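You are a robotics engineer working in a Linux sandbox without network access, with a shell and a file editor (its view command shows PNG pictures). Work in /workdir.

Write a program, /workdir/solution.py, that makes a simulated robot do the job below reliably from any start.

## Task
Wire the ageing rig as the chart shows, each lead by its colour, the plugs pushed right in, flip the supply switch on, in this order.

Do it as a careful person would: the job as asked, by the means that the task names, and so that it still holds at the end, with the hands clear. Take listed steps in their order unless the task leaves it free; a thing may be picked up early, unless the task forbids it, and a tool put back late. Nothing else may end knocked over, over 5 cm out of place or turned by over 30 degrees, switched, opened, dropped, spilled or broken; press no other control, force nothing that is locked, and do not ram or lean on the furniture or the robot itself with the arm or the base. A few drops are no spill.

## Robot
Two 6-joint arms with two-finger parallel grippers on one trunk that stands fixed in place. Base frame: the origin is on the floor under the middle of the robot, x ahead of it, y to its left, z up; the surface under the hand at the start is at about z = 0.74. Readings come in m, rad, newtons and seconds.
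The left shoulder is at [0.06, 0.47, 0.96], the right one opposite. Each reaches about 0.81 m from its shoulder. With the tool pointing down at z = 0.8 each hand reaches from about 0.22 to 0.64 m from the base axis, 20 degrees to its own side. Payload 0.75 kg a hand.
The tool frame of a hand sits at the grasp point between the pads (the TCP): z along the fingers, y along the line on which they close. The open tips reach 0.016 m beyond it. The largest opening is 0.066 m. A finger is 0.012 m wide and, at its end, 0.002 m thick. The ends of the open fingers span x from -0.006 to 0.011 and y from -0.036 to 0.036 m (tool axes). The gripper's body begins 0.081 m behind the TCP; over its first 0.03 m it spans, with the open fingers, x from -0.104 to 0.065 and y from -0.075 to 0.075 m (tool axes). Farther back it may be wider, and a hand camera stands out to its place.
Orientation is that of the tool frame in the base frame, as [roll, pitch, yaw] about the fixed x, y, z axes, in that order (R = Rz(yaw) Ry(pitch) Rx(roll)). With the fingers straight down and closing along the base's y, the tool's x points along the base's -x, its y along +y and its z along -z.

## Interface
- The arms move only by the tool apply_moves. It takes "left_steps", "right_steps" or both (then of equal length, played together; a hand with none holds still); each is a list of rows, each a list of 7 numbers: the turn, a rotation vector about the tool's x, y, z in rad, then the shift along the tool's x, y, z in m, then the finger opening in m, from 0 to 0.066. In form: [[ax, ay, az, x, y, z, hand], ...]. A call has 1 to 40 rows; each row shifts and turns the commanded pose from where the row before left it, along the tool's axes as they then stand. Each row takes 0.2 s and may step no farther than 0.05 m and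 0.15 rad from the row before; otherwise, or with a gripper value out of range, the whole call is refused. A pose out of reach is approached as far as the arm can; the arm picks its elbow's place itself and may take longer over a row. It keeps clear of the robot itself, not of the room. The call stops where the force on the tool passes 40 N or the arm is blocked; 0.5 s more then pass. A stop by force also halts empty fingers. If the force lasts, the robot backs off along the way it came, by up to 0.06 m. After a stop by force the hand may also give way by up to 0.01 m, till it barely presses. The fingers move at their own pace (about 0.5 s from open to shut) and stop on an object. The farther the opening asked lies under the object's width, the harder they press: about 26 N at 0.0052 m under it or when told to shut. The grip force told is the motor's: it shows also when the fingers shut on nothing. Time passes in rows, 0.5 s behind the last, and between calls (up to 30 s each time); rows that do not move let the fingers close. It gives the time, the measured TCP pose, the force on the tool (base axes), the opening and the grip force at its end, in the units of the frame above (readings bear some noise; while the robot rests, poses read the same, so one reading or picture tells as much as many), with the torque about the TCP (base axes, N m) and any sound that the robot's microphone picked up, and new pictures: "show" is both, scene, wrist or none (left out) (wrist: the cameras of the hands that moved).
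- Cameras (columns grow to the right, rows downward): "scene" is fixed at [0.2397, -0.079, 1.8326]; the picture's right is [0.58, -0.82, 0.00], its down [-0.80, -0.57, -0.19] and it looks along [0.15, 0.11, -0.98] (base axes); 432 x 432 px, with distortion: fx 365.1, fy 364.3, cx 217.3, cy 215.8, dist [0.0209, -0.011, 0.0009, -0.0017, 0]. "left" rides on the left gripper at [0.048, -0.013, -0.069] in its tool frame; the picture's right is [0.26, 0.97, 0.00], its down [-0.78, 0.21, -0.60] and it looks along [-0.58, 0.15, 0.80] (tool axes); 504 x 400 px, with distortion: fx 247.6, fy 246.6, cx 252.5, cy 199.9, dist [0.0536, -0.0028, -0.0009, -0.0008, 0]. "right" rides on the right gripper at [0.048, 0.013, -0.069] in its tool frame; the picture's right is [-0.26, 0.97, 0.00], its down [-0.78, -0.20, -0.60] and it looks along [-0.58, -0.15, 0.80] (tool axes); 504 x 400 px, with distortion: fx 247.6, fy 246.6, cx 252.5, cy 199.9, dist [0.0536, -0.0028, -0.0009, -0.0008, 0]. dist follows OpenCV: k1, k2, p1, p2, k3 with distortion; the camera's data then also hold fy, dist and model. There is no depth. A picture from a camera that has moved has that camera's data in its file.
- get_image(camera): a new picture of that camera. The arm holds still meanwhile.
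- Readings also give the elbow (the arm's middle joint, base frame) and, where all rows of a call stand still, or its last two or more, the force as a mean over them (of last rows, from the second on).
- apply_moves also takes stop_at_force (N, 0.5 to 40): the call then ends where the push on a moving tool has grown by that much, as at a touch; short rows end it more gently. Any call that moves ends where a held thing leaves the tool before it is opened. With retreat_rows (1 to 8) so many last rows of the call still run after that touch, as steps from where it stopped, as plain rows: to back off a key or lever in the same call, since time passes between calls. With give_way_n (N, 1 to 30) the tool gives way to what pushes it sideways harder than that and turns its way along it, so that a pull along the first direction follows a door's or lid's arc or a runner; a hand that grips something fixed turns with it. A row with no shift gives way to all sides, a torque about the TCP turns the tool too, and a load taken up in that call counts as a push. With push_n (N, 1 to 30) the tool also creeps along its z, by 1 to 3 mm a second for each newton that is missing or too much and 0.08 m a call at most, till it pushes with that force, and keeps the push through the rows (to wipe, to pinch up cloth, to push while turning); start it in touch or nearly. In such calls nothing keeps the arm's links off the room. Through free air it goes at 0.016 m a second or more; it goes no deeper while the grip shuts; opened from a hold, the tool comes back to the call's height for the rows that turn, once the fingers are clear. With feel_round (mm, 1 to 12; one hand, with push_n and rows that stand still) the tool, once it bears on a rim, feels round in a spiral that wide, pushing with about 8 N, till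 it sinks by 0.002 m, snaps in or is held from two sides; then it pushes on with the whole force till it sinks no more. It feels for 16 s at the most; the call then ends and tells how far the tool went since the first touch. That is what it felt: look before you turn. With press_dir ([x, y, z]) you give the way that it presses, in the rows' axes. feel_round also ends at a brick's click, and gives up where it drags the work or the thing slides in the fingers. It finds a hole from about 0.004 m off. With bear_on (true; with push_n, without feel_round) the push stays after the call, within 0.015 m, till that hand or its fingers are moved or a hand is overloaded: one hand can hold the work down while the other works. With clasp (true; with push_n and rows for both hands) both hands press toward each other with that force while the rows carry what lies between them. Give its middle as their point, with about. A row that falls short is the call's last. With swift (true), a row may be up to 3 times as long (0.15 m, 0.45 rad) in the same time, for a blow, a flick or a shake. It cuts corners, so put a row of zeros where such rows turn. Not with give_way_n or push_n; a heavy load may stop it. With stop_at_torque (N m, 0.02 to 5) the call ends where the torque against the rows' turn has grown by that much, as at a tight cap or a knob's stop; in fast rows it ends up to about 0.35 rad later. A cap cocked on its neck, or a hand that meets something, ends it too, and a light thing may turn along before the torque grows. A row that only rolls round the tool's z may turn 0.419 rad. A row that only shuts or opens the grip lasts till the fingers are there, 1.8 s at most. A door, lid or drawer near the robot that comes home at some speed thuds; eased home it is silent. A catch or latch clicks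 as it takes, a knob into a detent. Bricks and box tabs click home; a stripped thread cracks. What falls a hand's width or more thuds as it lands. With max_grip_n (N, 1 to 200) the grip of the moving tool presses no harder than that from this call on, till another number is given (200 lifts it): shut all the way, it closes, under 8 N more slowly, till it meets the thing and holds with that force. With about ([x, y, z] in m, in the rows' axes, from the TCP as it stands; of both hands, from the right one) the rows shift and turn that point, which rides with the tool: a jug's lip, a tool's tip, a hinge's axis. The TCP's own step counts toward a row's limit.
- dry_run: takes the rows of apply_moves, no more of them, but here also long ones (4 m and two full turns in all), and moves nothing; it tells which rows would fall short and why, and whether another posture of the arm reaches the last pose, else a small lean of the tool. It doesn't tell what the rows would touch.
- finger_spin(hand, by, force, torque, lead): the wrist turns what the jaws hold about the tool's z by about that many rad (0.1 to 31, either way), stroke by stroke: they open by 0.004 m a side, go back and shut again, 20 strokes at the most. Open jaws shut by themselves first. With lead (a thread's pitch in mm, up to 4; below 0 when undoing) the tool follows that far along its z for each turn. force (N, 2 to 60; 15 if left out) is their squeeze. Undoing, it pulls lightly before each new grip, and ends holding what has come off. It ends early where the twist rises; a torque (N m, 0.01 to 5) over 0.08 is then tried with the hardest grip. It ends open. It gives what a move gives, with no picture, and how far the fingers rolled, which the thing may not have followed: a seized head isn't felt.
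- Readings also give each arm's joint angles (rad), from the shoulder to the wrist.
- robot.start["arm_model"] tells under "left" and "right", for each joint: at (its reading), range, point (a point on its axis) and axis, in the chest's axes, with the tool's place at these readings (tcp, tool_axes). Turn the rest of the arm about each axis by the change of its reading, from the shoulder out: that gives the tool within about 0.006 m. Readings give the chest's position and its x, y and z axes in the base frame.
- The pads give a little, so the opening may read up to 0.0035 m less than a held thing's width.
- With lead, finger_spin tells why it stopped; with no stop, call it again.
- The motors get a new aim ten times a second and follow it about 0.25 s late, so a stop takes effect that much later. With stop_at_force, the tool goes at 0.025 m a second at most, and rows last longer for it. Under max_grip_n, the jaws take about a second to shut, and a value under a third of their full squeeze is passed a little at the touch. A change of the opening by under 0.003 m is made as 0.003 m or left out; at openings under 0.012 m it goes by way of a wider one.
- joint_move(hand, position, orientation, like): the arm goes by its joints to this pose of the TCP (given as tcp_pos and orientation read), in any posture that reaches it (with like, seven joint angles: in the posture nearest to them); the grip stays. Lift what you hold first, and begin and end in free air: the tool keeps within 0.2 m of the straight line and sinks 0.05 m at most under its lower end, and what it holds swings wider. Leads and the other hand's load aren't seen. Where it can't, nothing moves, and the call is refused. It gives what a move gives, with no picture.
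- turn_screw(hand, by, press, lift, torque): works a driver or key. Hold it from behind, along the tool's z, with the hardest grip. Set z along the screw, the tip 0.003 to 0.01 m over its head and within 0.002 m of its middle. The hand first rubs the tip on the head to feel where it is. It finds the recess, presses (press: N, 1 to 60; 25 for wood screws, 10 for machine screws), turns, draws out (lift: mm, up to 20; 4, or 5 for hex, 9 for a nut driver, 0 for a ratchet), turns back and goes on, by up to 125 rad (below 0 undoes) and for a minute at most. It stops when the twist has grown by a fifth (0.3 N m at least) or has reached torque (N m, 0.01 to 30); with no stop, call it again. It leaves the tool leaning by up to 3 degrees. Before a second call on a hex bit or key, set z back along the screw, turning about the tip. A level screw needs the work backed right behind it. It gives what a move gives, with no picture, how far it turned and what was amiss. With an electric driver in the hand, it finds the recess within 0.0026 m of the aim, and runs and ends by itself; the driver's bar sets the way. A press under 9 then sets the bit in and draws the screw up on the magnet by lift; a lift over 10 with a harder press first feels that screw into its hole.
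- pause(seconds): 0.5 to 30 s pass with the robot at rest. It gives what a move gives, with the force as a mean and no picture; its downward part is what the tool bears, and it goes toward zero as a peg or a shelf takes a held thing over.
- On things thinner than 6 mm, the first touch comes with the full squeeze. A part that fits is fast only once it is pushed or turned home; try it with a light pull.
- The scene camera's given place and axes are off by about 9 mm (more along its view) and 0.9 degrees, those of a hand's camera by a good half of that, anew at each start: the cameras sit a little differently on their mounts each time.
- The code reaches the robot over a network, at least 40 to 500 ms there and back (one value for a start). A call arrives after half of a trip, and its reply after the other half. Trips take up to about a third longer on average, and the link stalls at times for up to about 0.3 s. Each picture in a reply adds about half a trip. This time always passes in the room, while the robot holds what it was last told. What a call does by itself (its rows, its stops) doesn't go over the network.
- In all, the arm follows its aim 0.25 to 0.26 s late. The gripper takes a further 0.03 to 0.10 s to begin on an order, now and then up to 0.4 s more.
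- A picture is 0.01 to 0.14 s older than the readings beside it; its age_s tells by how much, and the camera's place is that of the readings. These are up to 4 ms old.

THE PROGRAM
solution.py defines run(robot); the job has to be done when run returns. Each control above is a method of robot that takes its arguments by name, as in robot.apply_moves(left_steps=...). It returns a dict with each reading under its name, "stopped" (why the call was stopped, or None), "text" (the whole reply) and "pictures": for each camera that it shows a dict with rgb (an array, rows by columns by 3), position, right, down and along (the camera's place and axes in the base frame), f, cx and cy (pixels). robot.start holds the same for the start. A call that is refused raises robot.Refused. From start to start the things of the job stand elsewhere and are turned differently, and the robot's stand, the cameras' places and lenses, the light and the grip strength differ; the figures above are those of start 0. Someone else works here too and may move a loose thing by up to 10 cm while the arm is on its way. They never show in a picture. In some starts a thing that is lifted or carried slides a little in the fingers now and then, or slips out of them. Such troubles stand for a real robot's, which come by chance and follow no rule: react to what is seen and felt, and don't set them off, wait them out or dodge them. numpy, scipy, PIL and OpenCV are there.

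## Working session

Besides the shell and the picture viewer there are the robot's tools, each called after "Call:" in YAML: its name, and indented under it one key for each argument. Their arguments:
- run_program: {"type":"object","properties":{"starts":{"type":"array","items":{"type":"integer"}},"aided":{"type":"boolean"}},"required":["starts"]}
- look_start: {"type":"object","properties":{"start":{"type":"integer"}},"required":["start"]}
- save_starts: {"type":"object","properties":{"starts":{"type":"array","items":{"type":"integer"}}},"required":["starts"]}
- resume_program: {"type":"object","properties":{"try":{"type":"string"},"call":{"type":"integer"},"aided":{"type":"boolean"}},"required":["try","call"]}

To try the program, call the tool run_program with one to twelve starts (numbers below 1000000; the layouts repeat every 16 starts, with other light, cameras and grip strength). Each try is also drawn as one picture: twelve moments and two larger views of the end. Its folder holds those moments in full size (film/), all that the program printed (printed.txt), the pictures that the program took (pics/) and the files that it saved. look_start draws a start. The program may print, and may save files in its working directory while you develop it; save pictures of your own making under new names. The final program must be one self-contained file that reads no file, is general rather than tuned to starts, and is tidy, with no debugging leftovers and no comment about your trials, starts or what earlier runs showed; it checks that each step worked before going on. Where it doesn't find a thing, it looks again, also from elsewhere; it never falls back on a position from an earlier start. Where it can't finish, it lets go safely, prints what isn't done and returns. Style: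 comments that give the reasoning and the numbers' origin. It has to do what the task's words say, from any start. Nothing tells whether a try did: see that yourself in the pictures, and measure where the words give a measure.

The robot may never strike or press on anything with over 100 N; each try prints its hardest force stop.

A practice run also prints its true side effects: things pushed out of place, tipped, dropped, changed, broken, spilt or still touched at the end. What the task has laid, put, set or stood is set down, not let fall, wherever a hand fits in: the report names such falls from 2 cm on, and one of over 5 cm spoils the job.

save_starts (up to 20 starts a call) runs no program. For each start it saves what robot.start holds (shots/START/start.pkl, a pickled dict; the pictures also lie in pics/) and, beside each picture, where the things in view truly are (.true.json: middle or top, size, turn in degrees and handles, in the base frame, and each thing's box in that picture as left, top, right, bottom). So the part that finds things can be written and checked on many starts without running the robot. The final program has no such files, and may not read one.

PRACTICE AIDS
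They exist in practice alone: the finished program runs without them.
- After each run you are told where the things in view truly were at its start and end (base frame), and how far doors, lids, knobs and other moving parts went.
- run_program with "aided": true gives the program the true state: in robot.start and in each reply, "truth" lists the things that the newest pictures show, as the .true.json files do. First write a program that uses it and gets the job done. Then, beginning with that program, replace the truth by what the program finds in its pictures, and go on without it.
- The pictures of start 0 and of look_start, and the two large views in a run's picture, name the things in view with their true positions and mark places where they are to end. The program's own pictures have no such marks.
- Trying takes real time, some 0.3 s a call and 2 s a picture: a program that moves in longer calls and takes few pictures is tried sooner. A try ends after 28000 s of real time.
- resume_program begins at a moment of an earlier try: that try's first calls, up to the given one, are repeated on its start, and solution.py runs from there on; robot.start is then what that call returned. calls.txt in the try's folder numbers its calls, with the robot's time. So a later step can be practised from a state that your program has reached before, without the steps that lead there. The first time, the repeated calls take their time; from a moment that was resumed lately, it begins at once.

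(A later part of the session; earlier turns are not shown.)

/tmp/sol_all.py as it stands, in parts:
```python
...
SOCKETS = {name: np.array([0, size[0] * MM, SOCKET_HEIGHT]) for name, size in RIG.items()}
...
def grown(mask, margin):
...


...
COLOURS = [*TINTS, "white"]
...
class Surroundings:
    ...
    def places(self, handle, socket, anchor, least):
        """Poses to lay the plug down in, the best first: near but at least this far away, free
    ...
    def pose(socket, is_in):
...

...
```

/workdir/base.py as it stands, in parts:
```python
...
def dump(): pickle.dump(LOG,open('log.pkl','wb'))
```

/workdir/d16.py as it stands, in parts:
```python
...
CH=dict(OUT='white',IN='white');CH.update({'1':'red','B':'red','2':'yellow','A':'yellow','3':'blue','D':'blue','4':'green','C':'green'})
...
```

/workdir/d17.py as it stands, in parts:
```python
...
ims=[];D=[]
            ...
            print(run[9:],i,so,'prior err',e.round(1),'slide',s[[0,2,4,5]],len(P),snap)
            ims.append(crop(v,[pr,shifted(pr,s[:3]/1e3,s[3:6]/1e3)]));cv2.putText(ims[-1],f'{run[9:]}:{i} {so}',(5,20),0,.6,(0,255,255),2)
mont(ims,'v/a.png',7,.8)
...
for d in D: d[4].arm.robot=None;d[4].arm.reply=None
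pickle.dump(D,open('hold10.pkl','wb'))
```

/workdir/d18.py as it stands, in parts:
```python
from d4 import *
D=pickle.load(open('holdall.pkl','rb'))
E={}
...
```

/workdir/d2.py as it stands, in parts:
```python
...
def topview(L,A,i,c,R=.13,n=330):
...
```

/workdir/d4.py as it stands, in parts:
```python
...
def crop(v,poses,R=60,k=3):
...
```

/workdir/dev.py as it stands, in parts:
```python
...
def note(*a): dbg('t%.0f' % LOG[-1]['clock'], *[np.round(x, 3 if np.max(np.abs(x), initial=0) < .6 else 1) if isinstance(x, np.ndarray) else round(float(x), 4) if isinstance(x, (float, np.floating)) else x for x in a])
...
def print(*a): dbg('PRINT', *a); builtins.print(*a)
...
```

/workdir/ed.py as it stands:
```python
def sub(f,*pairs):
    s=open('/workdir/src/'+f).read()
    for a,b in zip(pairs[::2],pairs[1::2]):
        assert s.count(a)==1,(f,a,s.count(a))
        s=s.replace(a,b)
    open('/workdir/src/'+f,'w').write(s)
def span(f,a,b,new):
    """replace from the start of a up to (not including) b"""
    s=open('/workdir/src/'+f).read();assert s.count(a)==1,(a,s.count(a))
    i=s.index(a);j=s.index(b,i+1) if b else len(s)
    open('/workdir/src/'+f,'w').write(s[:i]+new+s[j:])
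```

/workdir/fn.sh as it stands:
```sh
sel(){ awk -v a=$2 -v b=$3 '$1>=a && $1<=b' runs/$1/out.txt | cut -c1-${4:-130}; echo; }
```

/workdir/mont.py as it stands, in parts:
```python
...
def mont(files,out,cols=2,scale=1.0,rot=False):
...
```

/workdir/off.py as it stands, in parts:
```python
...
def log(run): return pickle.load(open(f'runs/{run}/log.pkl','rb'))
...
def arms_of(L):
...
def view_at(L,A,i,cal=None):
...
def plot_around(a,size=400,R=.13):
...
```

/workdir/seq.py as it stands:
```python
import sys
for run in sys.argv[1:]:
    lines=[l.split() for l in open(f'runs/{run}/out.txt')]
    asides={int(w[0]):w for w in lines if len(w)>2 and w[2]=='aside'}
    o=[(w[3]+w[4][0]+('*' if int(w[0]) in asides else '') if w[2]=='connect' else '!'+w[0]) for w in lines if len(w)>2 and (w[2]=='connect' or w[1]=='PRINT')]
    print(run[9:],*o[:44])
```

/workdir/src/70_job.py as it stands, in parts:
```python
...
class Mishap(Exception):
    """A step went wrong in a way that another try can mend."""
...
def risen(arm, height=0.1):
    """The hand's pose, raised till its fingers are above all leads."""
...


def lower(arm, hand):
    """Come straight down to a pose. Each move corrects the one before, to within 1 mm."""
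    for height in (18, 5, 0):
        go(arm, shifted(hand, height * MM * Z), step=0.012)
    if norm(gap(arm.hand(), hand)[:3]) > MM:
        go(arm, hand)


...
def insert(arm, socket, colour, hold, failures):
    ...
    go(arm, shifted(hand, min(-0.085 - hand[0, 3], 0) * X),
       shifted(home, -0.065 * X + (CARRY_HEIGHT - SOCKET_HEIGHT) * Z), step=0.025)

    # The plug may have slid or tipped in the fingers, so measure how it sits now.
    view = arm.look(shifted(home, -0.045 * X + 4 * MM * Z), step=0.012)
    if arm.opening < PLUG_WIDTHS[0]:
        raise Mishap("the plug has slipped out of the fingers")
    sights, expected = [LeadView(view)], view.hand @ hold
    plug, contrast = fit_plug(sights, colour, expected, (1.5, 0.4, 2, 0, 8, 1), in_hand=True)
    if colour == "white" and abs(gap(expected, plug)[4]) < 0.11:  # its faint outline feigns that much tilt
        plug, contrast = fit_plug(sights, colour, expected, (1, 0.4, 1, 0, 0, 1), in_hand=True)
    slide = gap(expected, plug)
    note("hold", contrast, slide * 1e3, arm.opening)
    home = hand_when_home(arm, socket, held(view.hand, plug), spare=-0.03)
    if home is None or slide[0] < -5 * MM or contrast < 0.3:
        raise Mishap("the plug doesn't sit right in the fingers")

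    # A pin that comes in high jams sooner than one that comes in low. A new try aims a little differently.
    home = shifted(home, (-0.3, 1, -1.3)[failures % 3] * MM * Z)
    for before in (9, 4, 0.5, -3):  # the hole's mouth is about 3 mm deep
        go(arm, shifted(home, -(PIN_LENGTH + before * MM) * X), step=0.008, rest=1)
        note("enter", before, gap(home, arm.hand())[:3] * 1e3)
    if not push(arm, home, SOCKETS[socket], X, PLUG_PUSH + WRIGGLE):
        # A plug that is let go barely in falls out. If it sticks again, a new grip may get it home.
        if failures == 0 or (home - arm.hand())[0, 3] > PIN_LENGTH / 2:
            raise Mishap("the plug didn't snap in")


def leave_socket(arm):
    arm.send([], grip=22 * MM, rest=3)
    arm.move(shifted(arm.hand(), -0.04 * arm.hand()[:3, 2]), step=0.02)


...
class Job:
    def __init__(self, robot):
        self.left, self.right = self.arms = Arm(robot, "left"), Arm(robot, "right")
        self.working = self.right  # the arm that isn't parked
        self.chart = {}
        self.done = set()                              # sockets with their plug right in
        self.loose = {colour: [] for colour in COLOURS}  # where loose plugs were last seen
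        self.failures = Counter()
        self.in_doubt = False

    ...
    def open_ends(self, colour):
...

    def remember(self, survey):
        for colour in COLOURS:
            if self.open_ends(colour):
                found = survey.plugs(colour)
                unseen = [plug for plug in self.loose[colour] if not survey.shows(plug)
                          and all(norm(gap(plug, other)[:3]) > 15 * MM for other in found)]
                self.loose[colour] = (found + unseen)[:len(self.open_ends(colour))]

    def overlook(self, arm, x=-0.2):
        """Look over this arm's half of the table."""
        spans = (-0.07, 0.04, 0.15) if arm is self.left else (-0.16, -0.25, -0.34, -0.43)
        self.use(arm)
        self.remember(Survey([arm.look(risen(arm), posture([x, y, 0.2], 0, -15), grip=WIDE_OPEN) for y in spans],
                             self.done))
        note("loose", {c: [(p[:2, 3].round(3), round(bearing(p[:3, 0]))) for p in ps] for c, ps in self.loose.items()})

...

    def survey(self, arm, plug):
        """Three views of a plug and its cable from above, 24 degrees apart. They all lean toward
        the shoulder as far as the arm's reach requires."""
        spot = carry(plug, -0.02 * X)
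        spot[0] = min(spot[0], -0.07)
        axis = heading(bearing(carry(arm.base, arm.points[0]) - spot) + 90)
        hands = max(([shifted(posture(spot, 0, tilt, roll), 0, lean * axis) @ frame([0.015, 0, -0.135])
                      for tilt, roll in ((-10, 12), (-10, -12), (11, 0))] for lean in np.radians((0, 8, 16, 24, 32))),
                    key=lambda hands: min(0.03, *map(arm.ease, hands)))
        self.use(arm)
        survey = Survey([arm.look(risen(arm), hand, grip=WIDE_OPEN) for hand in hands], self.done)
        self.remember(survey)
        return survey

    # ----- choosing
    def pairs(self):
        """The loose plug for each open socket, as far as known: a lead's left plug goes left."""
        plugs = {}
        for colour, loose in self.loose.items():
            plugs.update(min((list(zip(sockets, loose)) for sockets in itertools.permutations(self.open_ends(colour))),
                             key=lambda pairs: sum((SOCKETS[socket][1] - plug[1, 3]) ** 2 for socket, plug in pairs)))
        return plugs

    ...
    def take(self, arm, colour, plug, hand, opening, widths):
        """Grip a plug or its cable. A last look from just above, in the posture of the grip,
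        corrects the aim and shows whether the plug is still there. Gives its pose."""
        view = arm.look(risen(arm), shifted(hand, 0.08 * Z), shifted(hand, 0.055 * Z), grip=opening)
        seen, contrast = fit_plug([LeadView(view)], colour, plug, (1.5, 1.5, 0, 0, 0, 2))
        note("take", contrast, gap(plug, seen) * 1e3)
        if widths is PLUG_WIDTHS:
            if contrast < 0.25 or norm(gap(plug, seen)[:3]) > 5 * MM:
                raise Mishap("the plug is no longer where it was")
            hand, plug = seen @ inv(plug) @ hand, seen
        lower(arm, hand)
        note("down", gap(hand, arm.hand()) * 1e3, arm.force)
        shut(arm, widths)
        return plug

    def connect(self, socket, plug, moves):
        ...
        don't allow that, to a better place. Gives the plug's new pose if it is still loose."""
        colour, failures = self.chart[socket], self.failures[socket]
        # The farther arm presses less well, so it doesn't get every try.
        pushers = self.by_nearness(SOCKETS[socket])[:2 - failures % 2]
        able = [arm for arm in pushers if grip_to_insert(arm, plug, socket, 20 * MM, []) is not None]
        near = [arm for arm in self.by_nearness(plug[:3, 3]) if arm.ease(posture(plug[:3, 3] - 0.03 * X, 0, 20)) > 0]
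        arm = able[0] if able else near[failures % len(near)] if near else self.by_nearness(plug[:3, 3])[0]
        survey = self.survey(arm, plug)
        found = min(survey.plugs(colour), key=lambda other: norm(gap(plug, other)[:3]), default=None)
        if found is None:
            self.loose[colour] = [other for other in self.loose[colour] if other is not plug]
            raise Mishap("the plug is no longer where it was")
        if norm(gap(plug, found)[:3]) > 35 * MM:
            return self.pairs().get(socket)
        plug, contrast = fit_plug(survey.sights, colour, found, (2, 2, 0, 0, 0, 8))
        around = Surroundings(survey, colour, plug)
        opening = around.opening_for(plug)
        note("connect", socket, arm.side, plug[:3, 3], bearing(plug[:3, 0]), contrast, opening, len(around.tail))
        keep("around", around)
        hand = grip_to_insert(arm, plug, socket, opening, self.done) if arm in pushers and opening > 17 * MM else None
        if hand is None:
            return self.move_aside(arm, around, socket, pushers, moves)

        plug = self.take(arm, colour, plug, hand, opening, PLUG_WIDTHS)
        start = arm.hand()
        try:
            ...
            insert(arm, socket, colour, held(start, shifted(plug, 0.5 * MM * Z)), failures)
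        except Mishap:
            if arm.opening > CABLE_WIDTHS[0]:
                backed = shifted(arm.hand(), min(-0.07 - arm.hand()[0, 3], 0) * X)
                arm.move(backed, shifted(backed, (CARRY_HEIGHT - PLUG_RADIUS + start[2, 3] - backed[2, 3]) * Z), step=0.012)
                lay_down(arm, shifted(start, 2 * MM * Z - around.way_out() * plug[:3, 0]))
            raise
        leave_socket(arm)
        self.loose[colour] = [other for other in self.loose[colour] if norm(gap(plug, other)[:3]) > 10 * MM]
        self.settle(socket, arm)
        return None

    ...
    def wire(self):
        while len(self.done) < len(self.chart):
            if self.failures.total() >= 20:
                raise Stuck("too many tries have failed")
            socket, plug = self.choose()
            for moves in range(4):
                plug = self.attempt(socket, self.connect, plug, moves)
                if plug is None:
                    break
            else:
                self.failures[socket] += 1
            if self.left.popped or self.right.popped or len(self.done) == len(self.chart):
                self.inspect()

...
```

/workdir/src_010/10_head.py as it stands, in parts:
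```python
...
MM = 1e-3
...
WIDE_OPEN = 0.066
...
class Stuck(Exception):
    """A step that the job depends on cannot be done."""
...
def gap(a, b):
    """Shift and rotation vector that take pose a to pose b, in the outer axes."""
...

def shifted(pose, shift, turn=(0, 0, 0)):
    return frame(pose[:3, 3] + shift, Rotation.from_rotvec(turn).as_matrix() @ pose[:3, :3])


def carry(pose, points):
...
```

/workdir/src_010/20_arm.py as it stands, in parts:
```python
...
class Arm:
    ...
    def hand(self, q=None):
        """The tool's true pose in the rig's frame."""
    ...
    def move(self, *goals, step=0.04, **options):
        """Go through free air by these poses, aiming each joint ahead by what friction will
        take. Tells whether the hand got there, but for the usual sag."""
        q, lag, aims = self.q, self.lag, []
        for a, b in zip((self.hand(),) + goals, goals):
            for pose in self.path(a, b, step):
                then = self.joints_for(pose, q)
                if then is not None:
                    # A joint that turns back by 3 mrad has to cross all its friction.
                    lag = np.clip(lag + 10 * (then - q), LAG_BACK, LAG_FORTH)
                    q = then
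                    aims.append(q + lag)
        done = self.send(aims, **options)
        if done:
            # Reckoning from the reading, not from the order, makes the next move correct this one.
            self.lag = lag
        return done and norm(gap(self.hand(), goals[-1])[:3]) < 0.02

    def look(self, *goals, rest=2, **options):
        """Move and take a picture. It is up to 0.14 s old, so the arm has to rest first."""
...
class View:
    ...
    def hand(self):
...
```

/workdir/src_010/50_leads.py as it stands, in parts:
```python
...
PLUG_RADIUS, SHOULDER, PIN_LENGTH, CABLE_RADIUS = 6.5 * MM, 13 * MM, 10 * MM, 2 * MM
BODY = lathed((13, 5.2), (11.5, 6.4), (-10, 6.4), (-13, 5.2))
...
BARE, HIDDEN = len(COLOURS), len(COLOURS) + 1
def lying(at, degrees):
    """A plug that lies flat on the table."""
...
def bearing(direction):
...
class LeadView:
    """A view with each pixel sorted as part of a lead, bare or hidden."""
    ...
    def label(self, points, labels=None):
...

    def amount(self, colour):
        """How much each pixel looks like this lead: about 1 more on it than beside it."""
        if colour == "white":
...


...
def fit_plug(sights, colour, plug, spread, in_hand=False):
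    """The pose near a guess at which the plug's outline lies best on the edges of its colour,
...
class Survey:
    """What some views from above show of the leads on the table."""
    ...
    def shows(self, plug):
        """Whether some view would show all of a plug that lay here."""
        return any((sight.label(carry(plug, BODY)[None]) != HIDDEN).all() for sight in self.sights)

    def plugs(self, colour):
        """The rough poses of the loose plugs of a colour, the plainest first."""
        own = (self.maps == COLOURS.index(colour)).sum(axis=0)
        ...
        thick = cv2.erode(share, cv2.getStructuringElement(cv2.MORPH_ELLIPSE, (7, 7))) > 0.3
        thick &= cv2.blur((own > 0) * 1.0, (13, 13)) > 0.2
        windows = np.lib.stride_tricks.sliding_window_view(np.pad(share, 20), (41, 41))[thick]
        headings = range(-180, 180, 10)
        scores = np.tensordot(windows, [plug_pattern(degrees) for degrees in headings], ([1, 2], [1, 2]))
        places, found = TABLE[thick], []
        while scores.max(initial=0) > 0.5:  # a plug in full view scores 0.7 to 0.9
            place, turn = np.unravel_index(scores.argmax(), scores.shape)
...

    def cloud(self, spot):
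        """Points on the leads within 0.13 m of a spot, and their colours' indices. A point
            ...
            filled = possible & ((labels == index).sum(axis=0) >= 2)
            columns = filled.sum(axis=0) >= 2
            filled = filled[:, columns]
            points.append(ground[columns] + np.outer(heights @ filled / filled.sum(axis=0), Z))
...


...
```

```bash
cd /workdir; python - <<'E'
from ed import *
sub('50_leads.py','''    def amount(self, colour):''','''    def share_shown(self, plug):
        """How much of a plug that lay here would be in sight."""
        return (self.label(carry(plug, BODY)[None]) != HIDDEN).mean()

    def amount(self, colour):''',
'''        return any((sight.label(carry(plug, BODY)[None]) != HIDDEN).all() for sight in self.sights)
''','''        return any(sight.share_shown(plug) == 1 for sight in self.sights)
''',
'''        """The rough poses of the loose plugs of a colour, the plainest first."""''','''        """The loose plugs of a colour: how plainly each shows, and its pose."""''')
span('50_leads.py','        while scores.max(initial=0) > 0.5:','    def cloud','''        while (score := scores.max(initial=0)) > 0.45:  # a plug in full view scores 0.7 to 0.9
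            place, turn = np.unravel_index(scores.argmax(), scores.shape)
            rough = lying(places[place], headings[turn])
            scores[(abs(carry(inv(rough), places)) < [0.032, 0.009, 1]).all(axis=1)] = 0
            sights = [sight for sight in self.sights if sight.share_shown(rough) > 0.5]
            if sights:
                plug, contrast = fit_plug(sights, colour, rough, (2, 2, 0, 0, 0, 8))
                if contrast > 0.27:  # plugs give 0.35 to 0.6, bunched cables and other things about 0.2
                    found.append((score + contrast, plug))
        return found

''')
span('70_job.py','    def remember(self, survey):','    def overlook','''    def remember(self, survey):
        """Note the loose plugs that a survey shows, and forget those that it shows to be gone."""
        found = {colour: survey.plugs(colour) for colour in COLOURS if self.open_ends(colour)}
        for colour, sightings in found.items():
            for _, plug in sightings:
                self.forget(colour, plug)
            unseen = [sighting for sighting in self.loose[colour] if not survey.shows(sighting[1])]
            self.loose[colour] = sorted(sightings + unseen, key=lambda sighting: -sighting[0])
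        return found

    def forget(self, colour, plug):
        self.loose[colour] = [sighting for sighting in self.loose[colour] if apart(sighting[1], plug) > 12 * MM]

''')
span('70_job.py','        note("loose"','    def survey(self','''        note("loose", {c: [(round(float(s), 2), p[:2, 3].round(3), round(bearing(p[:3, 0]))) for s, p in ps] for c, ps in self.loose.items()})

    def search(self):
        """Look over the table, from other places each time, till a plug for some socket is known."""
        for x in itertools.islice(self.lookouts, 3):
            for arm in sorted(self.arms, key=lambda arm: arm is not self.working):
                self.overlook(arm, x)
            if self.pairs():
                return
        raise Stuck("no more loose plugs are to be seen")

''')
sub('70_job.py','''        survey = Survey([arm.look(risen(arm), hand, grip=WIDE_OPEN) for hand in hands], self.done)
        self.remember(survey)
        return survey
''','''        return Survey([arm.look(risen(arm), hand, grip=WIDE_OPEN) for hand in hands], self.done)
''',
'''        for colour, loose in self.loose.items():
''','''        for colour, sightings in self.loose.items():
            loose = [plug for _, plug in sightings]
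''',
'''  # where loose plugs were last seen
''','''  # where loose plugs were last seen, the plainest first
        self.lookouts = itertools.cycle((-0.2, -0.26, -0.17))
''',
'''        self.loose[colour] = [other for other in self.loose[colour] if norm(gap(plug, other)[:3]) > 10 * MM]
''','''        self.forget(colour, plug)
''','norm(gap(plug, seen)[:3]) > 5 * MM','apart(plug, seen) > 5 * MM','norm(gap(arm.hand(), hand)[:3]) > MM','apart(arm.hand(), hand) > MM')
span('70_job.py','        found = min(survey.plugs(colour)','        around = Surr','''        found = [other for _, other in self.remember(survey)[colour] if apart(plug, other) < 35 * MM]
        if not found:
            print(f"{colour} lead to {socket}: the plug isn't where it was seen")
            self.forget(colour, plug)
            if socket not in self.pairs():
                self.search()
            return self.pairs().get(socket)
        plug = min(found, key=lambda other: apart(plug, other))
''')
sub('70_job.py','bearing(plug[:3, 0]), contrast, opening','bearing(plug[:3, 0]), len(found), opening',
'''        while len(self.done) < len(self.chart):
            if self.failures.total() >= 20:
                raise Stuck("too many tries have failed")
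''','''        tries = itertools.count()
        while len(self.done) < len(self.chart):
            if next(tries) == 40:
                raise Stuck("too many tries have failed")
''')
sub('10_head.py','def shifted(','''def apart(a, b):
    return norm((a - b)[:3, 3])


def shifted(''')
sub('20_arm.py','norm(gap(self.hand(), goals[-1])[:3]) < 0.02','apart(self.hand(), goals[-1]) < 0.02')
E
. ./fn.sh; sel 011_start33 43 55 100 | sed -n '1p;4,6p;11p;13p'; sel 011_start42 66 79 100| grep -A20 hold | sed -n '1p;4,6p;11p;13p';  sel 011_start44 160 181 100| grep -A20 hold | sed -n '1p;4,6p;11,14p'; sel 011_start45 130 147 130; sel 011_start45 170 192 130; sel 011_start40 154 195 130 | grep -v "take\|down"
```

```text
43 t95 hold 0.588 [  -3.2    0.1   -0.8   -0.2 -261.2    1.9] 0.0115
46 t99 enter 0.5 [-11.1   0.5  -0.7]
47 t100 enter -3 [-10.5  -1.2  -0.8]
48 t101 push 3 0 [-10.5  -1.9  -0.7   3.4   8.2   0.4] [-22.7  14.9   2.5]
53 t108 push 22 0 [-9.9 -3.1 -1.9  0.3  2.1 -6.7] [-24.1   1.1  -0.9]
55 t114 push 21 0.0035 [-9.  -3.6 -0.7  0.1 -1.7 -3.7] [-26.    4.2   0.3]
66 t123 hold 0.5103 [  1.3  -0.    1.   -0.6 206.9   3.2] 0.0114
69 t127 enter 0.5 [-9.7 -0.6  0.2]
70 t128 enter -3 [-8.6 -0.6 -1.2]
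71 t129 push 3 0 [-6.2  1.7 -1.2 -1.7  3.2 -0.4] [-6.   2.3  2.1]
76 t135 push 22 0 [-3.2  0.4 -0.6 -0.5  5.  -6.7] [-27.3   4.3   2.7]
78 t141 push 21 0.0035 [-1.9  0.1 -0.9  0.4  4.5  2.8] [-22.9   0.9   1.3]
170 t326 hold 0.5273 [-0.3  0.2  0.6  0.   4.6 -5.1] 0.0116
173 t330 enter 0.5 [-11.3  -1.    0.9]
174 t332 enter -3 [-10.   -0.8  -0.1]
175 t333 push 3 0 [ -8.7   0.1   0.1   1.5   0.1 -10.6] [-13.4   8.6   5. ]
180   !! 340.0 stopped in row 3 (left hand): the force on the tool passed its limit at 40 N (the rea
180 t340 push 22 0 [-3.7 -1.  -1.2  0.5  9.2  1.1] [-1.8  1.7  2.9]

132 t255 connect 1 right [-0.044 -0.285  0.007] 3.6209 0.6316 0.024 13
133 t258 take 0.6066 [ 0.26   0.01   0.     0.     0.    -0.444]
136 t262 down [ 0.  -0.7 -0.3  3.1  0.2 -1.1] [2.7 1.9 5.6]
140 t270 hold 0.6449 [  -0.5   -0.     0.5   -0.2 -233.6 -126.2] 0.0113
146 PRINT red lead to 1: the plug doesn't sit right in the fingers
146 t281 order B C A 2 1 D

171 t323 standing B 0.5108 -0.2484
171 t323 order 1 C D A 2
174 t331 connect 1 right [-0.043 -0.287  0.007] -19.2271 0.6229 0.024 12
174 t331 aside (0.0095, 0.0135) 0.024 [0. 0. 0. 0. 0. 0.] [-0.13  -0.2    0.007] -15.0
175 t353 take 0.5924 [ 0.6 -0.2  0.   0.   0.  -2.8]
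179 t358 down [ 0.5  0.1  0.2  4.6 -3.6  0.1] [1.4 2.  3.9]
190 t380 connect 1 left [-0.125 -0.197  0.007] 27.0682 0.4781 0.0168 3
190 PRINT red lead to 1: no free grip on the plug or its cable is within reach
190 t380 order C D A 2 1

156 t305 connect 2 left [-0.066 -0.023  0.007] 2.7519 0.5296 0.0117 11
156 PRINT yellow lead to 2: no free grip on the plug or its cable is within reach
156 t305 order 2 1 4 C D
159 t312 connect 2 left [-0.065 -0.023  0.007] 3.2691 0.4899 0.0084 11
159 t312 aside (0.0007, 0.006) 0.013 [-0.057 -0.004  0.     0.     0.     0.072] [-0.07  -0.065  0.007] -15.0
177 t346 connect 2 left [-0.115 -0.006  0.007] 49.9689 0.4604 -0.0041 15
177 t346 aside (0.0007, 0.006) 0.024 [-0.022 -0.025  0.     0.     0.    -0.025] [-0.1   -0.05   0.007] 30.0
192 t373 connect 2 left [-0.099 -0.051  0.007] 30.1605 0.5194 0.024 13
```

```bash
cd /workdir; python d17.py $(cd runs; ls -d 011*) | awk '/False/ || /^[0-9]+ \[/' ; python - <<'E'
from d4 import *
from d2 import topview
D=pickle.load(open('hold10.pkl','rb'));ims=[]
pickle.dump(pickle.load(open('holdall.pkl','rb'))[:203]+D,open('holdall.pkl','wb'))
for run,i,so,col,v,pr,T,s,snap,n in D:
    if not snap or abs(s[4])>100 or abs(v.tilt)>4:
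        print(run,i,so,snap,'true tilt',v.tilt,'yaw',v.yaw,'fit',round(np.degrees(s[4]/1e3)),'pos err',((pr[:3,3]-T)*1e3+s[:3]).round(1))
        if not snap:
            im=crop(v,[pr,shifted(pr,s[:3]/1e3,s[3:6]/1e3)]);cv2.putText(im,f'{run[9:]}:{i} {so}',(5,20),0,.6,(0,255,255),2);ims.append(im)
for run,I in (('011_start40',(156,159,177)),('011_start45',(190,))):
    L=log(run);A=arms_of(L)
    for i in I:
        a=L[i]['around'];ims+=[topview(L,A,i-1,a['plug'][:3,3],.1,360),plot_around(a,360,.1)]
mont(ims,'v/a.png',5,1)
E
```

```text
33 43 IN prior err [ 1.6 -0.1  0.1] slide [  -3.2   -0.8 -261.2    1.9] 8 False
39 534 IN prior err [ 1.7  0.3 -1.6] slide [ 0.083  0.528  0.001 -0.552] 6 False
42 66 OUT prior err [ 1.8  0.4 -0.1] slide [  1.3   1.  206.9   3.2] 8 False
44 170 2 prior err [-0.3 -0.3  0.8] slide [-0.3  0.6  4.6 -5.1] 6 False
45 140 1 prior err [ 0.5 -0.4 -0. ] slide [  -0.5    0.5 -233.6 -126.2] 0 False
45 335 1 prior err [ 1.2 -0.5  1. ] slide [ -0.6  -0.3 -13.1  -2.3] 5 False
98 [ -0.1    0.     0.4    0.   -20.3   -1.55] [ 0.4412  0.1985  0.5771  0.1256 34.823  14.632 ]
011_start33 43 IN False true tilt -1 yaw 0.0 fit -15 pos err [-1.6  0.  -0.7]
011_start33 74 IN True true tilt -1 yaw 0.0 fit 8 pos err [2.4 0.9 0.2]
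011_start39 534 IN False true tilt 5 yaw 1.0 fit 0 pos err [ 1.8  0.7 -1.1]
011_start39 577 IN True true tilt 14 yaw 8.0 fit 11 pos err [ 2.4  0.8 -0.7]
011_start41 186 D True true tilt -4 yaw 0.0 fit -6 pos err [ 0.3  0.7 -0.2]
011_start42 66 OUT False true tilt 0 yaw 0.0 fit 12 pos err [3.1 0.4 0.9]
011_start44 170 2 False true tilt 0 yaw 0.0 fit 0 pos err [-0.6 -0.1  1.4]
011_start45 140 1 False true tilt -16 yaw -5.0 fit -13 pos err [-0.  -0.4  0.5]
011_start45 292 2 True true tilt 6 yaw 3.0 fit 5 pos err [0.6 0.7 0.1]
011_start45 335 1 False true tilt 0 yaw -1.0 fit -1 pos err [ 0.6 -0.2  0.7]
```

View /workdir/v/a.png

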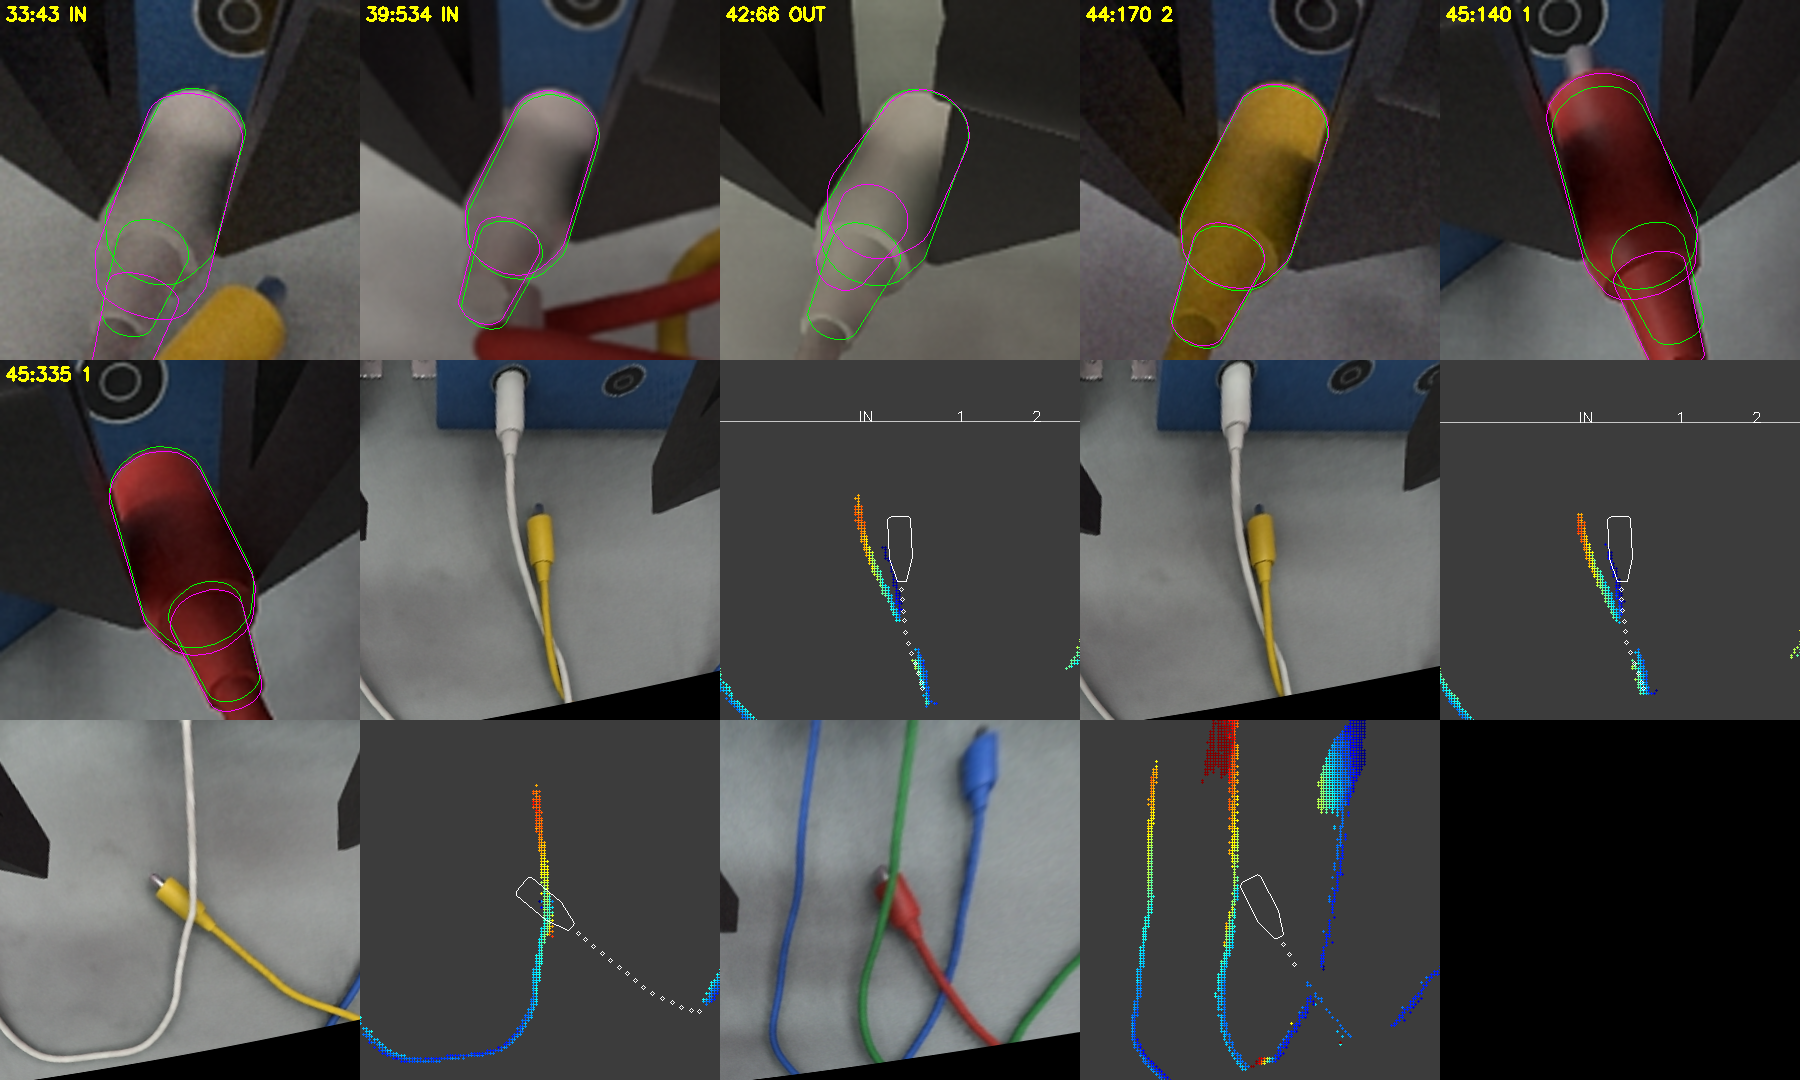

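```bash
cd /workdir; python - <<'E'
from ed import *
sub('50_leads.py','''            columns = filled.sum(axis=0) >= 2
''','''            columns = (filled.sum(axis=0) >= 2) & filled[heights > 0].any(axis=0)
''')
span('70_job.py','        # A plug that is let go barely in','def leave_socket','''        # A new grip gets home a plug that sticks, but one that is let go barely in falls out.
        if (home - arm.hand())[0, 3] > 0.45 * PIN_LENGTH:
            raise Mishap("the plug didn't go in")


''')
E
cat > d18.py <<'E'
from d4 import *
D=pickle.load(open('holdall.pkl','rb'))
for run,i,so,col,v,pr,T,s,snap,n in D:
    if col!='white': continue
    S=[LeadView(v)]
    a,ca=fit_plug(S,col,pr,(1,.4,1,0,0,1),True);b,cb=fit_plug(S,col,pr,(1.5,.4,2,0,8,1),True)
    if cb-ca>.06 or abs(v.tilt)>3 or abs(gap(pr,b)[4])>.11: print(run,i,so,'gain %.3f'%(cb-ca),'c %.2f'%ca,'fit %.0f'%np.degrees(gap(pr,b)[4]),'true',v.tilt)
E
python d18.py; python - <<'E'
from off import *
for run,G,col,done in (('011_start41',[[273,274,275,276],[215,216,217]],'yellow',set(SOCKETS)-{'2'}),('011_start39',[[58,59,60],[32,33,34]],'white',set())):
    L=log(run);A=arms_of(L)
    for g in G:
        t=time.time();sv=Survey([view_at(L,A,i) for i in g if L[i]['pictures']],done)
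        print(run,g,[L[i]['tag'][:4] for i in g],[(round(float(s),2),p[:2,3].round(3),round(bearing(p[:3,0]))) for s,p in sv.plugs(col)],round(time.time()-t,1))
E
```

```text
010_start16 43 IN gain 0.034 c 0.75 fit 7 true 0
010_start20 74 IN gain 0.035 c 0.61 fit 1 true -4
010_start20 99 OUT gain 0.114 c 0.51 fit -4 true 0
010_start31 68 OUT gain 0.064 c 0.50 fit -1 true 0
009_start2 321 IN gain 0.090 c 0.68 fit -7 true -6
009_start5 315 IN gain 0.234 c 0.52 fit -18 true -17
009_start8 325 IN gain 0.060 c 0.62 fit -3 true 0
011_start33 43 IN gain 0.103 c 0.48 fit -15 true -1
011_start33 74 IN gain -0.062 c 0.67 fit 8 true -1
011_start39 534 IN gain 0.024 c 0.73 fit 0 true 5
011_start39 577 IN gain 0.122 c 0.64 fit 11 true 14
011_start42 66 OUT gain -0.155 c 0.67 fit 12 true 0
011_start44 43 IN gain 0.086 c 0.66 fit -4 true 0
011_start41 [273, 274, 275, 276] ['over', 'over', 'over', 'over'] [] 0.7
011_start41 [215, 216, 217] ['surv', 'surv', 'surv'] [(1.45, array([-0.07 , -0.111]), 73), (0.75, array([-0.145, -0.246]), 47)] 1.0
011_start39 [58, 59, 60] ['surv', 'surv', 'surv'] [] 1.6
011_start39 [32, 33, 34] ['<gen', 'surv', 'surv'] [(1.47, array([-0.109,  0.053]), 18), (1.11, array([-0.115,  0.341]), 27), (0.83, array([-0.094, -0.034]), 165), (0.8, array([-0.119,  0.333]), -140)] 0.6
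```

```bash
cd /workdir; cat > d26.py <<'E'
from d2 import *
from d16 import CH
S=pickle.load(open(sys.argv[1],'rb'));R=[];last=None
for n,(run,kind,g,done,m,T) in enumerate(S):
    if run[:3]=='010' and g[0]>260: continue
    if run!=last: L=log(run);A=arms_of(L);last=run
    sv=Survey([view_at(L,A,i) for i in g],done)
    for col in COLOURS:
        if all(s in done for s in CH if CH[s]==col): continue
        F=sv.plugs(col);TT=[t for t in T if t[0]==col]
        for s,p in F:
            d=min([norm(t[1]-p[:3,3]) for t in TT],default=1)
            k=int(np.argmax([x.share_shown(p) for x in sv.sights]))
            R.append(('hit' if d<.02 else 'false',run,kind,g,col,s,p[:3,3],topview(L,A,g[k],p[:3,3],.05,160)))
        for t in TT:
            p=lying(t[1],t[2])
            if t[1][2]<.02 and sv.shows(p) and all(apart(p,q)>.02 for _,q in F):
                k=int(np.argmax([x.share_shown(p) for x in sv.sights]))
                R.append(('miss',run,kind,g,col,0,p[:3,3],topview(L,A,g[k],p[:3,3],.05,160)))
pickle.dump(R,open(sys.argv[2],'wb'))
E
cat > d27.py <<'E'
from off import *
R=pickle.load(open('c1.pkl','rb'))+pickle.load(open('c2.pkl','rb'));ims=[]
for k in ('hit','false','miss'): print(k,len([r for r in R if r[0]==k]),np.histogram([r[5] for r in R if r[0]==k],np.arange(.7,1.71,.1))[0])
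for r in sorted([r for r in R if r[0]=='false'],key=lambda r:-r[5])[:48]+[r for r in R if r[0]=='miss'][:36]:
    cv2.putText(r[7],f"{r[0][0]} {r[1][9:]}:{r[3][0]} {r[4][0]} {r[5]:.2f}",(2,12),0,.45,(255,0,255),1);ims.append(r[7])
mont(ims,'v/a.png',12,1)
E
export OMP_NUM_THREADS=1; time (python d26.py sv1.pkl c1.pkl & python d26.py sv2.pkl c2.pkl; wait); python d27.py
```

```text
hit 1612 [ 10  32  76 103 115 109 256 591 305  15]
false 150 [27 55 32 21 14  0  0  0  1  0]
miss 8 [0 0 0 0 0 0 0 0 0 0]
real	5m57.106s
user	10m21.432s
sys	0m2.055s
```

View /workdir/v/a.png

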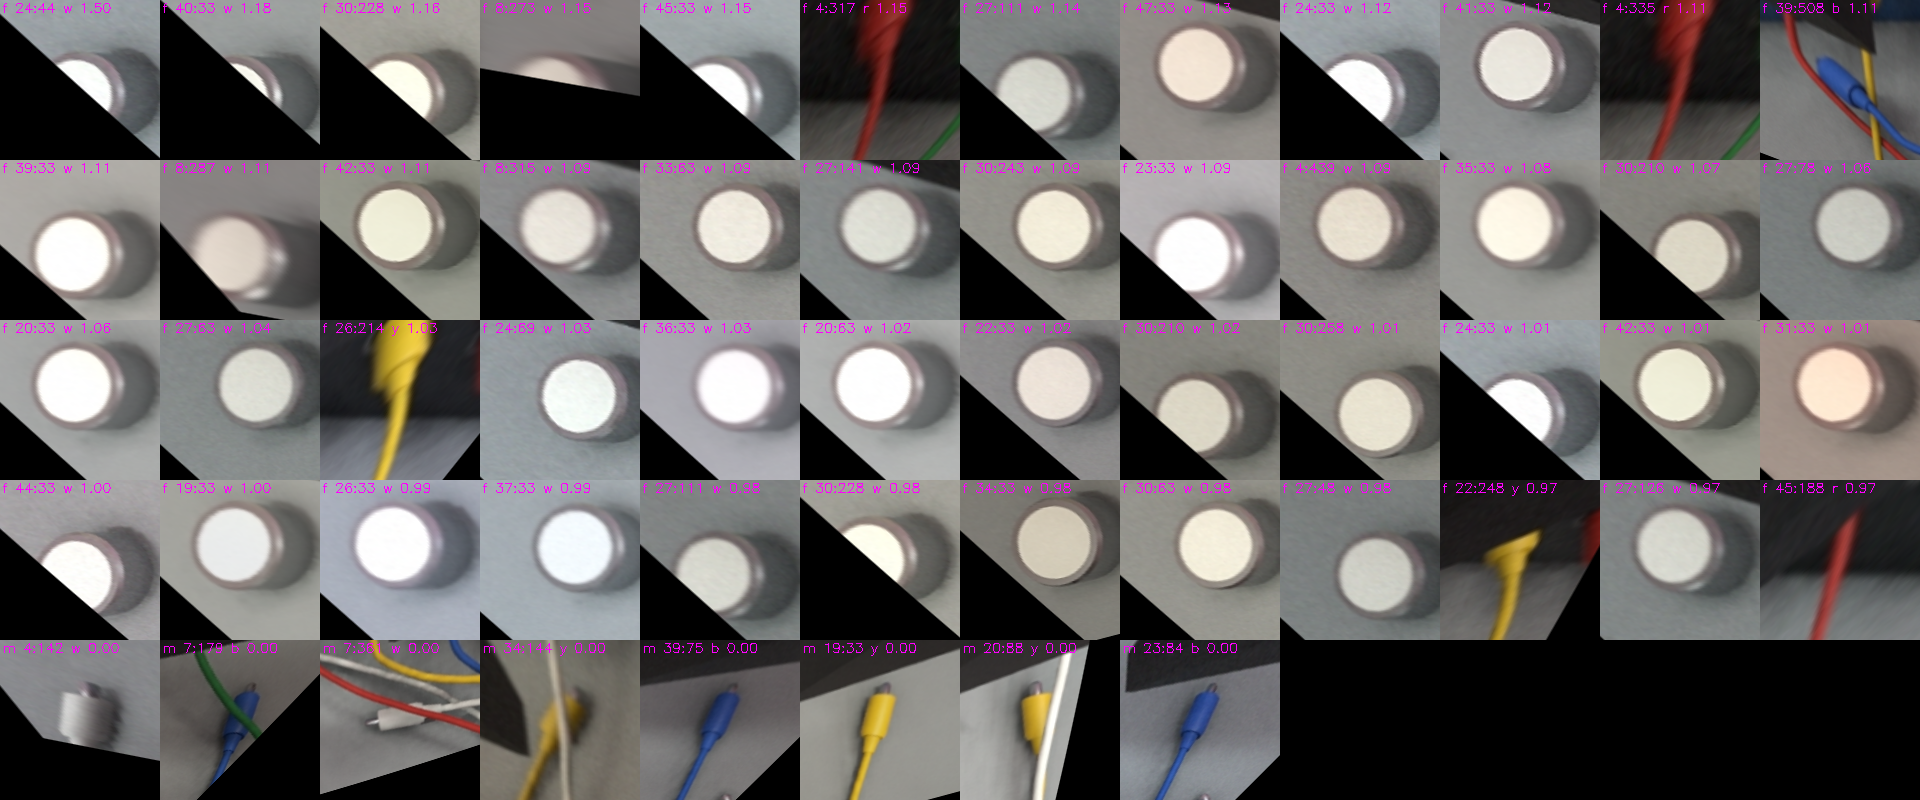

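```bash
cd /workdir; python - <<'E'
from ed import *
sub('50_leads.py','''        thick &= cv2.blur((own > 0) * 1.0, (13, 13)) > 0.2
''','''        thick &= cv2.blur((own > 0) * 1.0, (13, 13)) > 0.2
        thick &= ~grown(cv2.blur(share, (21, 21)) > 0.68, 12)  # a plug fills under half of 30 by 30 mm
''')
E
cat > d18.py <<'E'
from d4 import *
D=pickle.load(open('holdall.pkl','rb'));R=[]
for run,i,so,col,v,pr,T,s,snap,n in D:
    if col=='white': continue
    S=[LeadView(v)];tip=T[2]-.023*np.radians(v.tilt)
    a,ca=fit_plug(S,col,pr,(1,.4,1,0,0,1),True);b,cb=fit_plug(S,col,pr,(1.5,.4,2,0,8,1),True)
    R.append((cb-ca,*[(carry(x,.023*X)[2]-tip)*1e3 for x in (a,b)],v.tilt))
R=np.array(R)
for m in (-1,.01,.02,.03,.04,.05,.07):
    e=np.where(R[:,0]>m,R[:,2],R[:,1]);print(m,(R[:,0]>m).sum(),e.mean().round(2),e.std().round(2),np.sort(e)[[0,1,2,-3,-2,-1]].round(1))
print(R[abs(R[:,3])>3].round(3))
E
export OMP_NUM_THREADS=1; python d18.py & python - <<'E'
from off import *
R=pickle.load(open('c1.pkl','rb'))+pickle.load(open('c2.pkl','rb'));last=None;o=[];lost=0;n=0
G=sorted({(r[1],tuple(r[3])) for r in R if r[0]=='false' and r[4]=='white'})
for run,g in G+[('011_start39',(58,59,60)),('011_start39',(62,63,64))]:
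    if run!=last: L=log(run);A=arms_of(L);last=run
    F=Survey([view_at(L,A,i) for i in g],[]).plugs('white')
    o+=[round(float(s),2) for s,p in F if p[1,3]>.29]
    for r in R:
        if r[0]=='hit' and r[1]==run and tuple(r[3])==g and r[4]=='white': n+=1;lost+=all(norm(p[:3,3]-r[6])>.01 for _,p in F)
print(len(G),o,lost,n)
E
wait
```

```text
-1 257 0.73 0.68 [-1.3 -0.7 -0.7  2.   2.   2.2]
0.01 66 0.53 0.64 [-1.4 -1.3 -0.9  1.9  2.   2. ]
0.02 21 0.38 0.57 [-1.4 -1.3 -1.   1.5  1.7  2.2]
0.03 14 0.35 0.56 [-1.4 -1.  -0.9  1.5  1.7  2.2]
0.04 10 0.33 0.57 [-1.9 -1.4 -1.   1.5  1.5  2.2]
0.05 8 0.34 0.58 [-1.9 -1.4 -1.   1.5  2.2  2.2]
0.07 6 0.32 0.61 [-1.9 -1.9 -1.6  1.5  2.2  2.2]
[[  0.041   2.206  -0.008   8.   ]
 [  0.095  -5.548   0.708 -11.   ]
 [  0.064  -1.929   0.646  -5.   ]
 [  0.091  -6.516  -0.669 -14.   ]
 [  0.076  -1.7     0.465  -8.   ]
 [  0.017   2.213   1.567   5.   ]
 [  0.097  -4.23   -0.216 -16.   ]
 [  0.058  -1.636   0.492  -4.   ]
 [  0.021  -0.521   0.298  -4.   ]
 [  0.202  -4.984  -0.544 -16.   ]
 [  0.042   1.548   0.38    6.   ]]
66 [1.15, 1.18, 0.91] 0 114
```

```bash
cd /workdir; python - <<'E'
from ed import *
span('70_job.py','    plug, contrast = fit_plug(sights, colour, expected, (1.5','    slide = gap(expected','''    level, tipped = (fit_plug(sights, colour, expected, spread, in_hand=True)
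                     for spread in ((1, 0.4, 1, 0, 0, 1), (1.5, 0.4, 2, 0, 8, 1)))
    # The freer fit gains this much contrast even on a plug that hasn't tipped.
    plug, contrast = tipped if tipped[1] - level[1] > (0.12 if colour == "white" else 0.03) else level
''')
E
./build.sh dev; python -m pyflakes solution.py 2>/dev/null | head; sed -n '/^class Job/,/def move_aside/p' src/70_job.py | sed -n '28,140p'
```

```text
1487 solution.py
        return next(other for other, colour in self.chart.items() if colour == self.chart[socket] and other != socket)

    def open_ends(self, colour):
        return [socket for socket, its in self.chart.items() if its == colour and socket not in self.done]

    # ----- looking

    def remember(self, survey):
        """Note the loose plugs that a survey shows, and forget those that it shows to be gone."""
        found = {colour: survey.plugs(colour) for colour in COLOURS if self.open_ends(colour)}
        for colour, sightings in found.items():
            for _, plug in sightings:
                self.forget(colour, plug)
            unseen = [sighting for sighting in self.loose[colour] if not survey.shows(sighting[1])]
            self.loose[colour] = sorted(sightings + unseen, key=lambda sighting: -sighting[0])
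        return found

    def forget(self, colour, plug):
        self.loose[colour] = [sighting for sighting in self.loose[colour] if apart(sighting[1], plug) > 12 * MM]

    def overlook(self, arm, x=-0.2):
        """Look over this arm's half of the table."""
        spans = (-0.07, 0.04, 0.15) if arm is self.left else (-0.16, -0.25, -0.34, -0.43)
        self.use(arm)
        self.remember(Survey([arm.look(risen(arm), posture([x, y, 0.2], 0, -15), grip=WIDE_OPEN) for y in spans],
                             self.done))
        note("loose", {c: [(round(float(s), 2), p[:2, 3].round(3), round(bearing(p[:3, 0]))) for s, p in ps] for c, ps in self.loose.items()})

    def search(self):
        """Look over the table, from other places each time, till a plug for some socket is known."""
        for x in itertools.islice(self.lookouts, 3):
            for arm in sorted(self.arms, key=lambda arm: arm is not self.working):
                self.overlook(arm, x)
            if self.pairs():
                return
        raise Stuck("no more loose plugs are to be seen")

    def survey(self, arm, plug):
        """Three views of a plug and its cable from above, 24 degrees apart. They all lean toward
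        the shoulder as far as the arm's reach requires."""
        spot = carry(plug, -0.02 * X)
        spot[0] = min(spot[0], -0.07)
        axis = heading(bearing(carry(arm.base, arm.points[0]) - spot) + 90)
        hands = max(([shifted(posture(spot, 0, tilt, roll), 0, lean * axis) @ frame([0.015, 0, -0.135])
                      for tilt, roll in ((-10, 12), (-10, -12), (11, 0))] for lean in np.radians((0, 8, 16, 24, 32))),
                    key=lambda hands: min(0.03, *map(arm.ease, hands)))
        self.use(arm)
        return Survey([arm.look(risen(arm), hand, grip=WIDE_OPEN) for hand in hands], self.done)

    # ----- choosing

    def pairs(self):
        """The loose plug for each open socket, as far as known: a lead's left plug goes left."""
        plugs = {}
        for colour, sightings in self.loose.items():
            loose = [plug for _, plug in sightings]
            plugs.update(min((list(zip(sockets, loose)) for sockets in itertools.permutations(self.open_ends(colour))),
                             key=lambda pairs: sum((SOCKETS[socket][1] - plug[1, 3]) ** 2 for socket, plug in pairs)))
        return plugs

    def choose(self):
        """The socket to do next, and its plug."""
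        if not self.pairs():
            self.search()
        plugs = self.pairs()
        order = best_order(plugs, {socket: self.mate(socket) for socket in self.chart}, self.done, self.failures)
        note("order", *order)
        return order[0], plugs[order[0]]

    # ----- wiring

    def take(self, arm, colour, plug, hand, opening, widths):
        """Grip a plug or its cable. A last look from just above, in the posture of the grip,
        corrects the aim and shows whether the plug is still there. Gives its pose."""
        view = arm.look(risen(arm), shifted(hand, 0.08 * Z), shifted(hand, 0.055 * Z), grip=opening)
        seen, contrast = fit_plug([LeadView(view)], colour, plug, (1.5, 1.5, 0, 0, 0, 2))
        note("take", contrast, gap(plug, seen) * 1e3)
        if widths is PLUG_WIDTHS:
            if contrast < 0.25 or apart(plug, seen) > 5 * MM:
                raise Mishap("the plug is no longer where it was")
            hand, plug = seen @ inv(plug) @ hand, seen
        lower(arm, hand)
        note("down", gap(hand, arm.hand()) * 1e3, arm.force)
        shut(arm, widths)
        return plug

    def connect(self, socket, plug, moves):
        """One try to bring a plug into its socket or, where other leads or the arms' reach
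        don't allow that, to a better place. Gives the plug's new pose if it is still loose."""
        colour, failures = self.chart[socket], self.failures[socket]
        # The farther arm presses less well, so it doesn't get every try.
        pushers = self.by_nearness(SOCKETS[socket])[:2 - failures % 2]
        able = [arm for arm in pushers if grip_to_insert(arm, plug, socket, 20 * MM, []) is not None]
        near = [arm for arm in self.by_nearness(plug[:3, 3]) if arm.ease(posture(plug[:3, 3] - 0.03 * X, 0, 20)) > 0]
        arm = able[0] if able else near[failures % len(near)] if near else self.by_nearness(plug[:3, 3])[0]
        survey = self.survey(arm, plug)
        found = [other for _, other in self.remember(survey)[colour] if apart(plug, other) < 35 * MM]
        if not found:
            print(f"{colour} lead to {socket}: the plug isn't where it was seen")
            self.forget(colour, plug)
            if socket not in self.pairs():
                self.search()
            return self.pairs().get(socket)
        plug = min(found, key=lambda other: apart(plug, other))
        around = Surroundings(survey, colour, plug)
        opening = around.opening_for(plug)
        note("connect", socket, arm.side, plug[:3, 3], bearing(plug[:3, 0]), len(found), opening, len(around.tail))
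        keep("around", around)
        hand = grip_to_insert(arm, plug, socket, opening, self.done) if arm in pushers and opening > 17 * MM else None
        if hand is None:
            return self.move_aside(arm, around, socket, pushers, moves)

        plug = self.take(arm, colour, plug, hand, opening, PLUG_WIDTHS)
```

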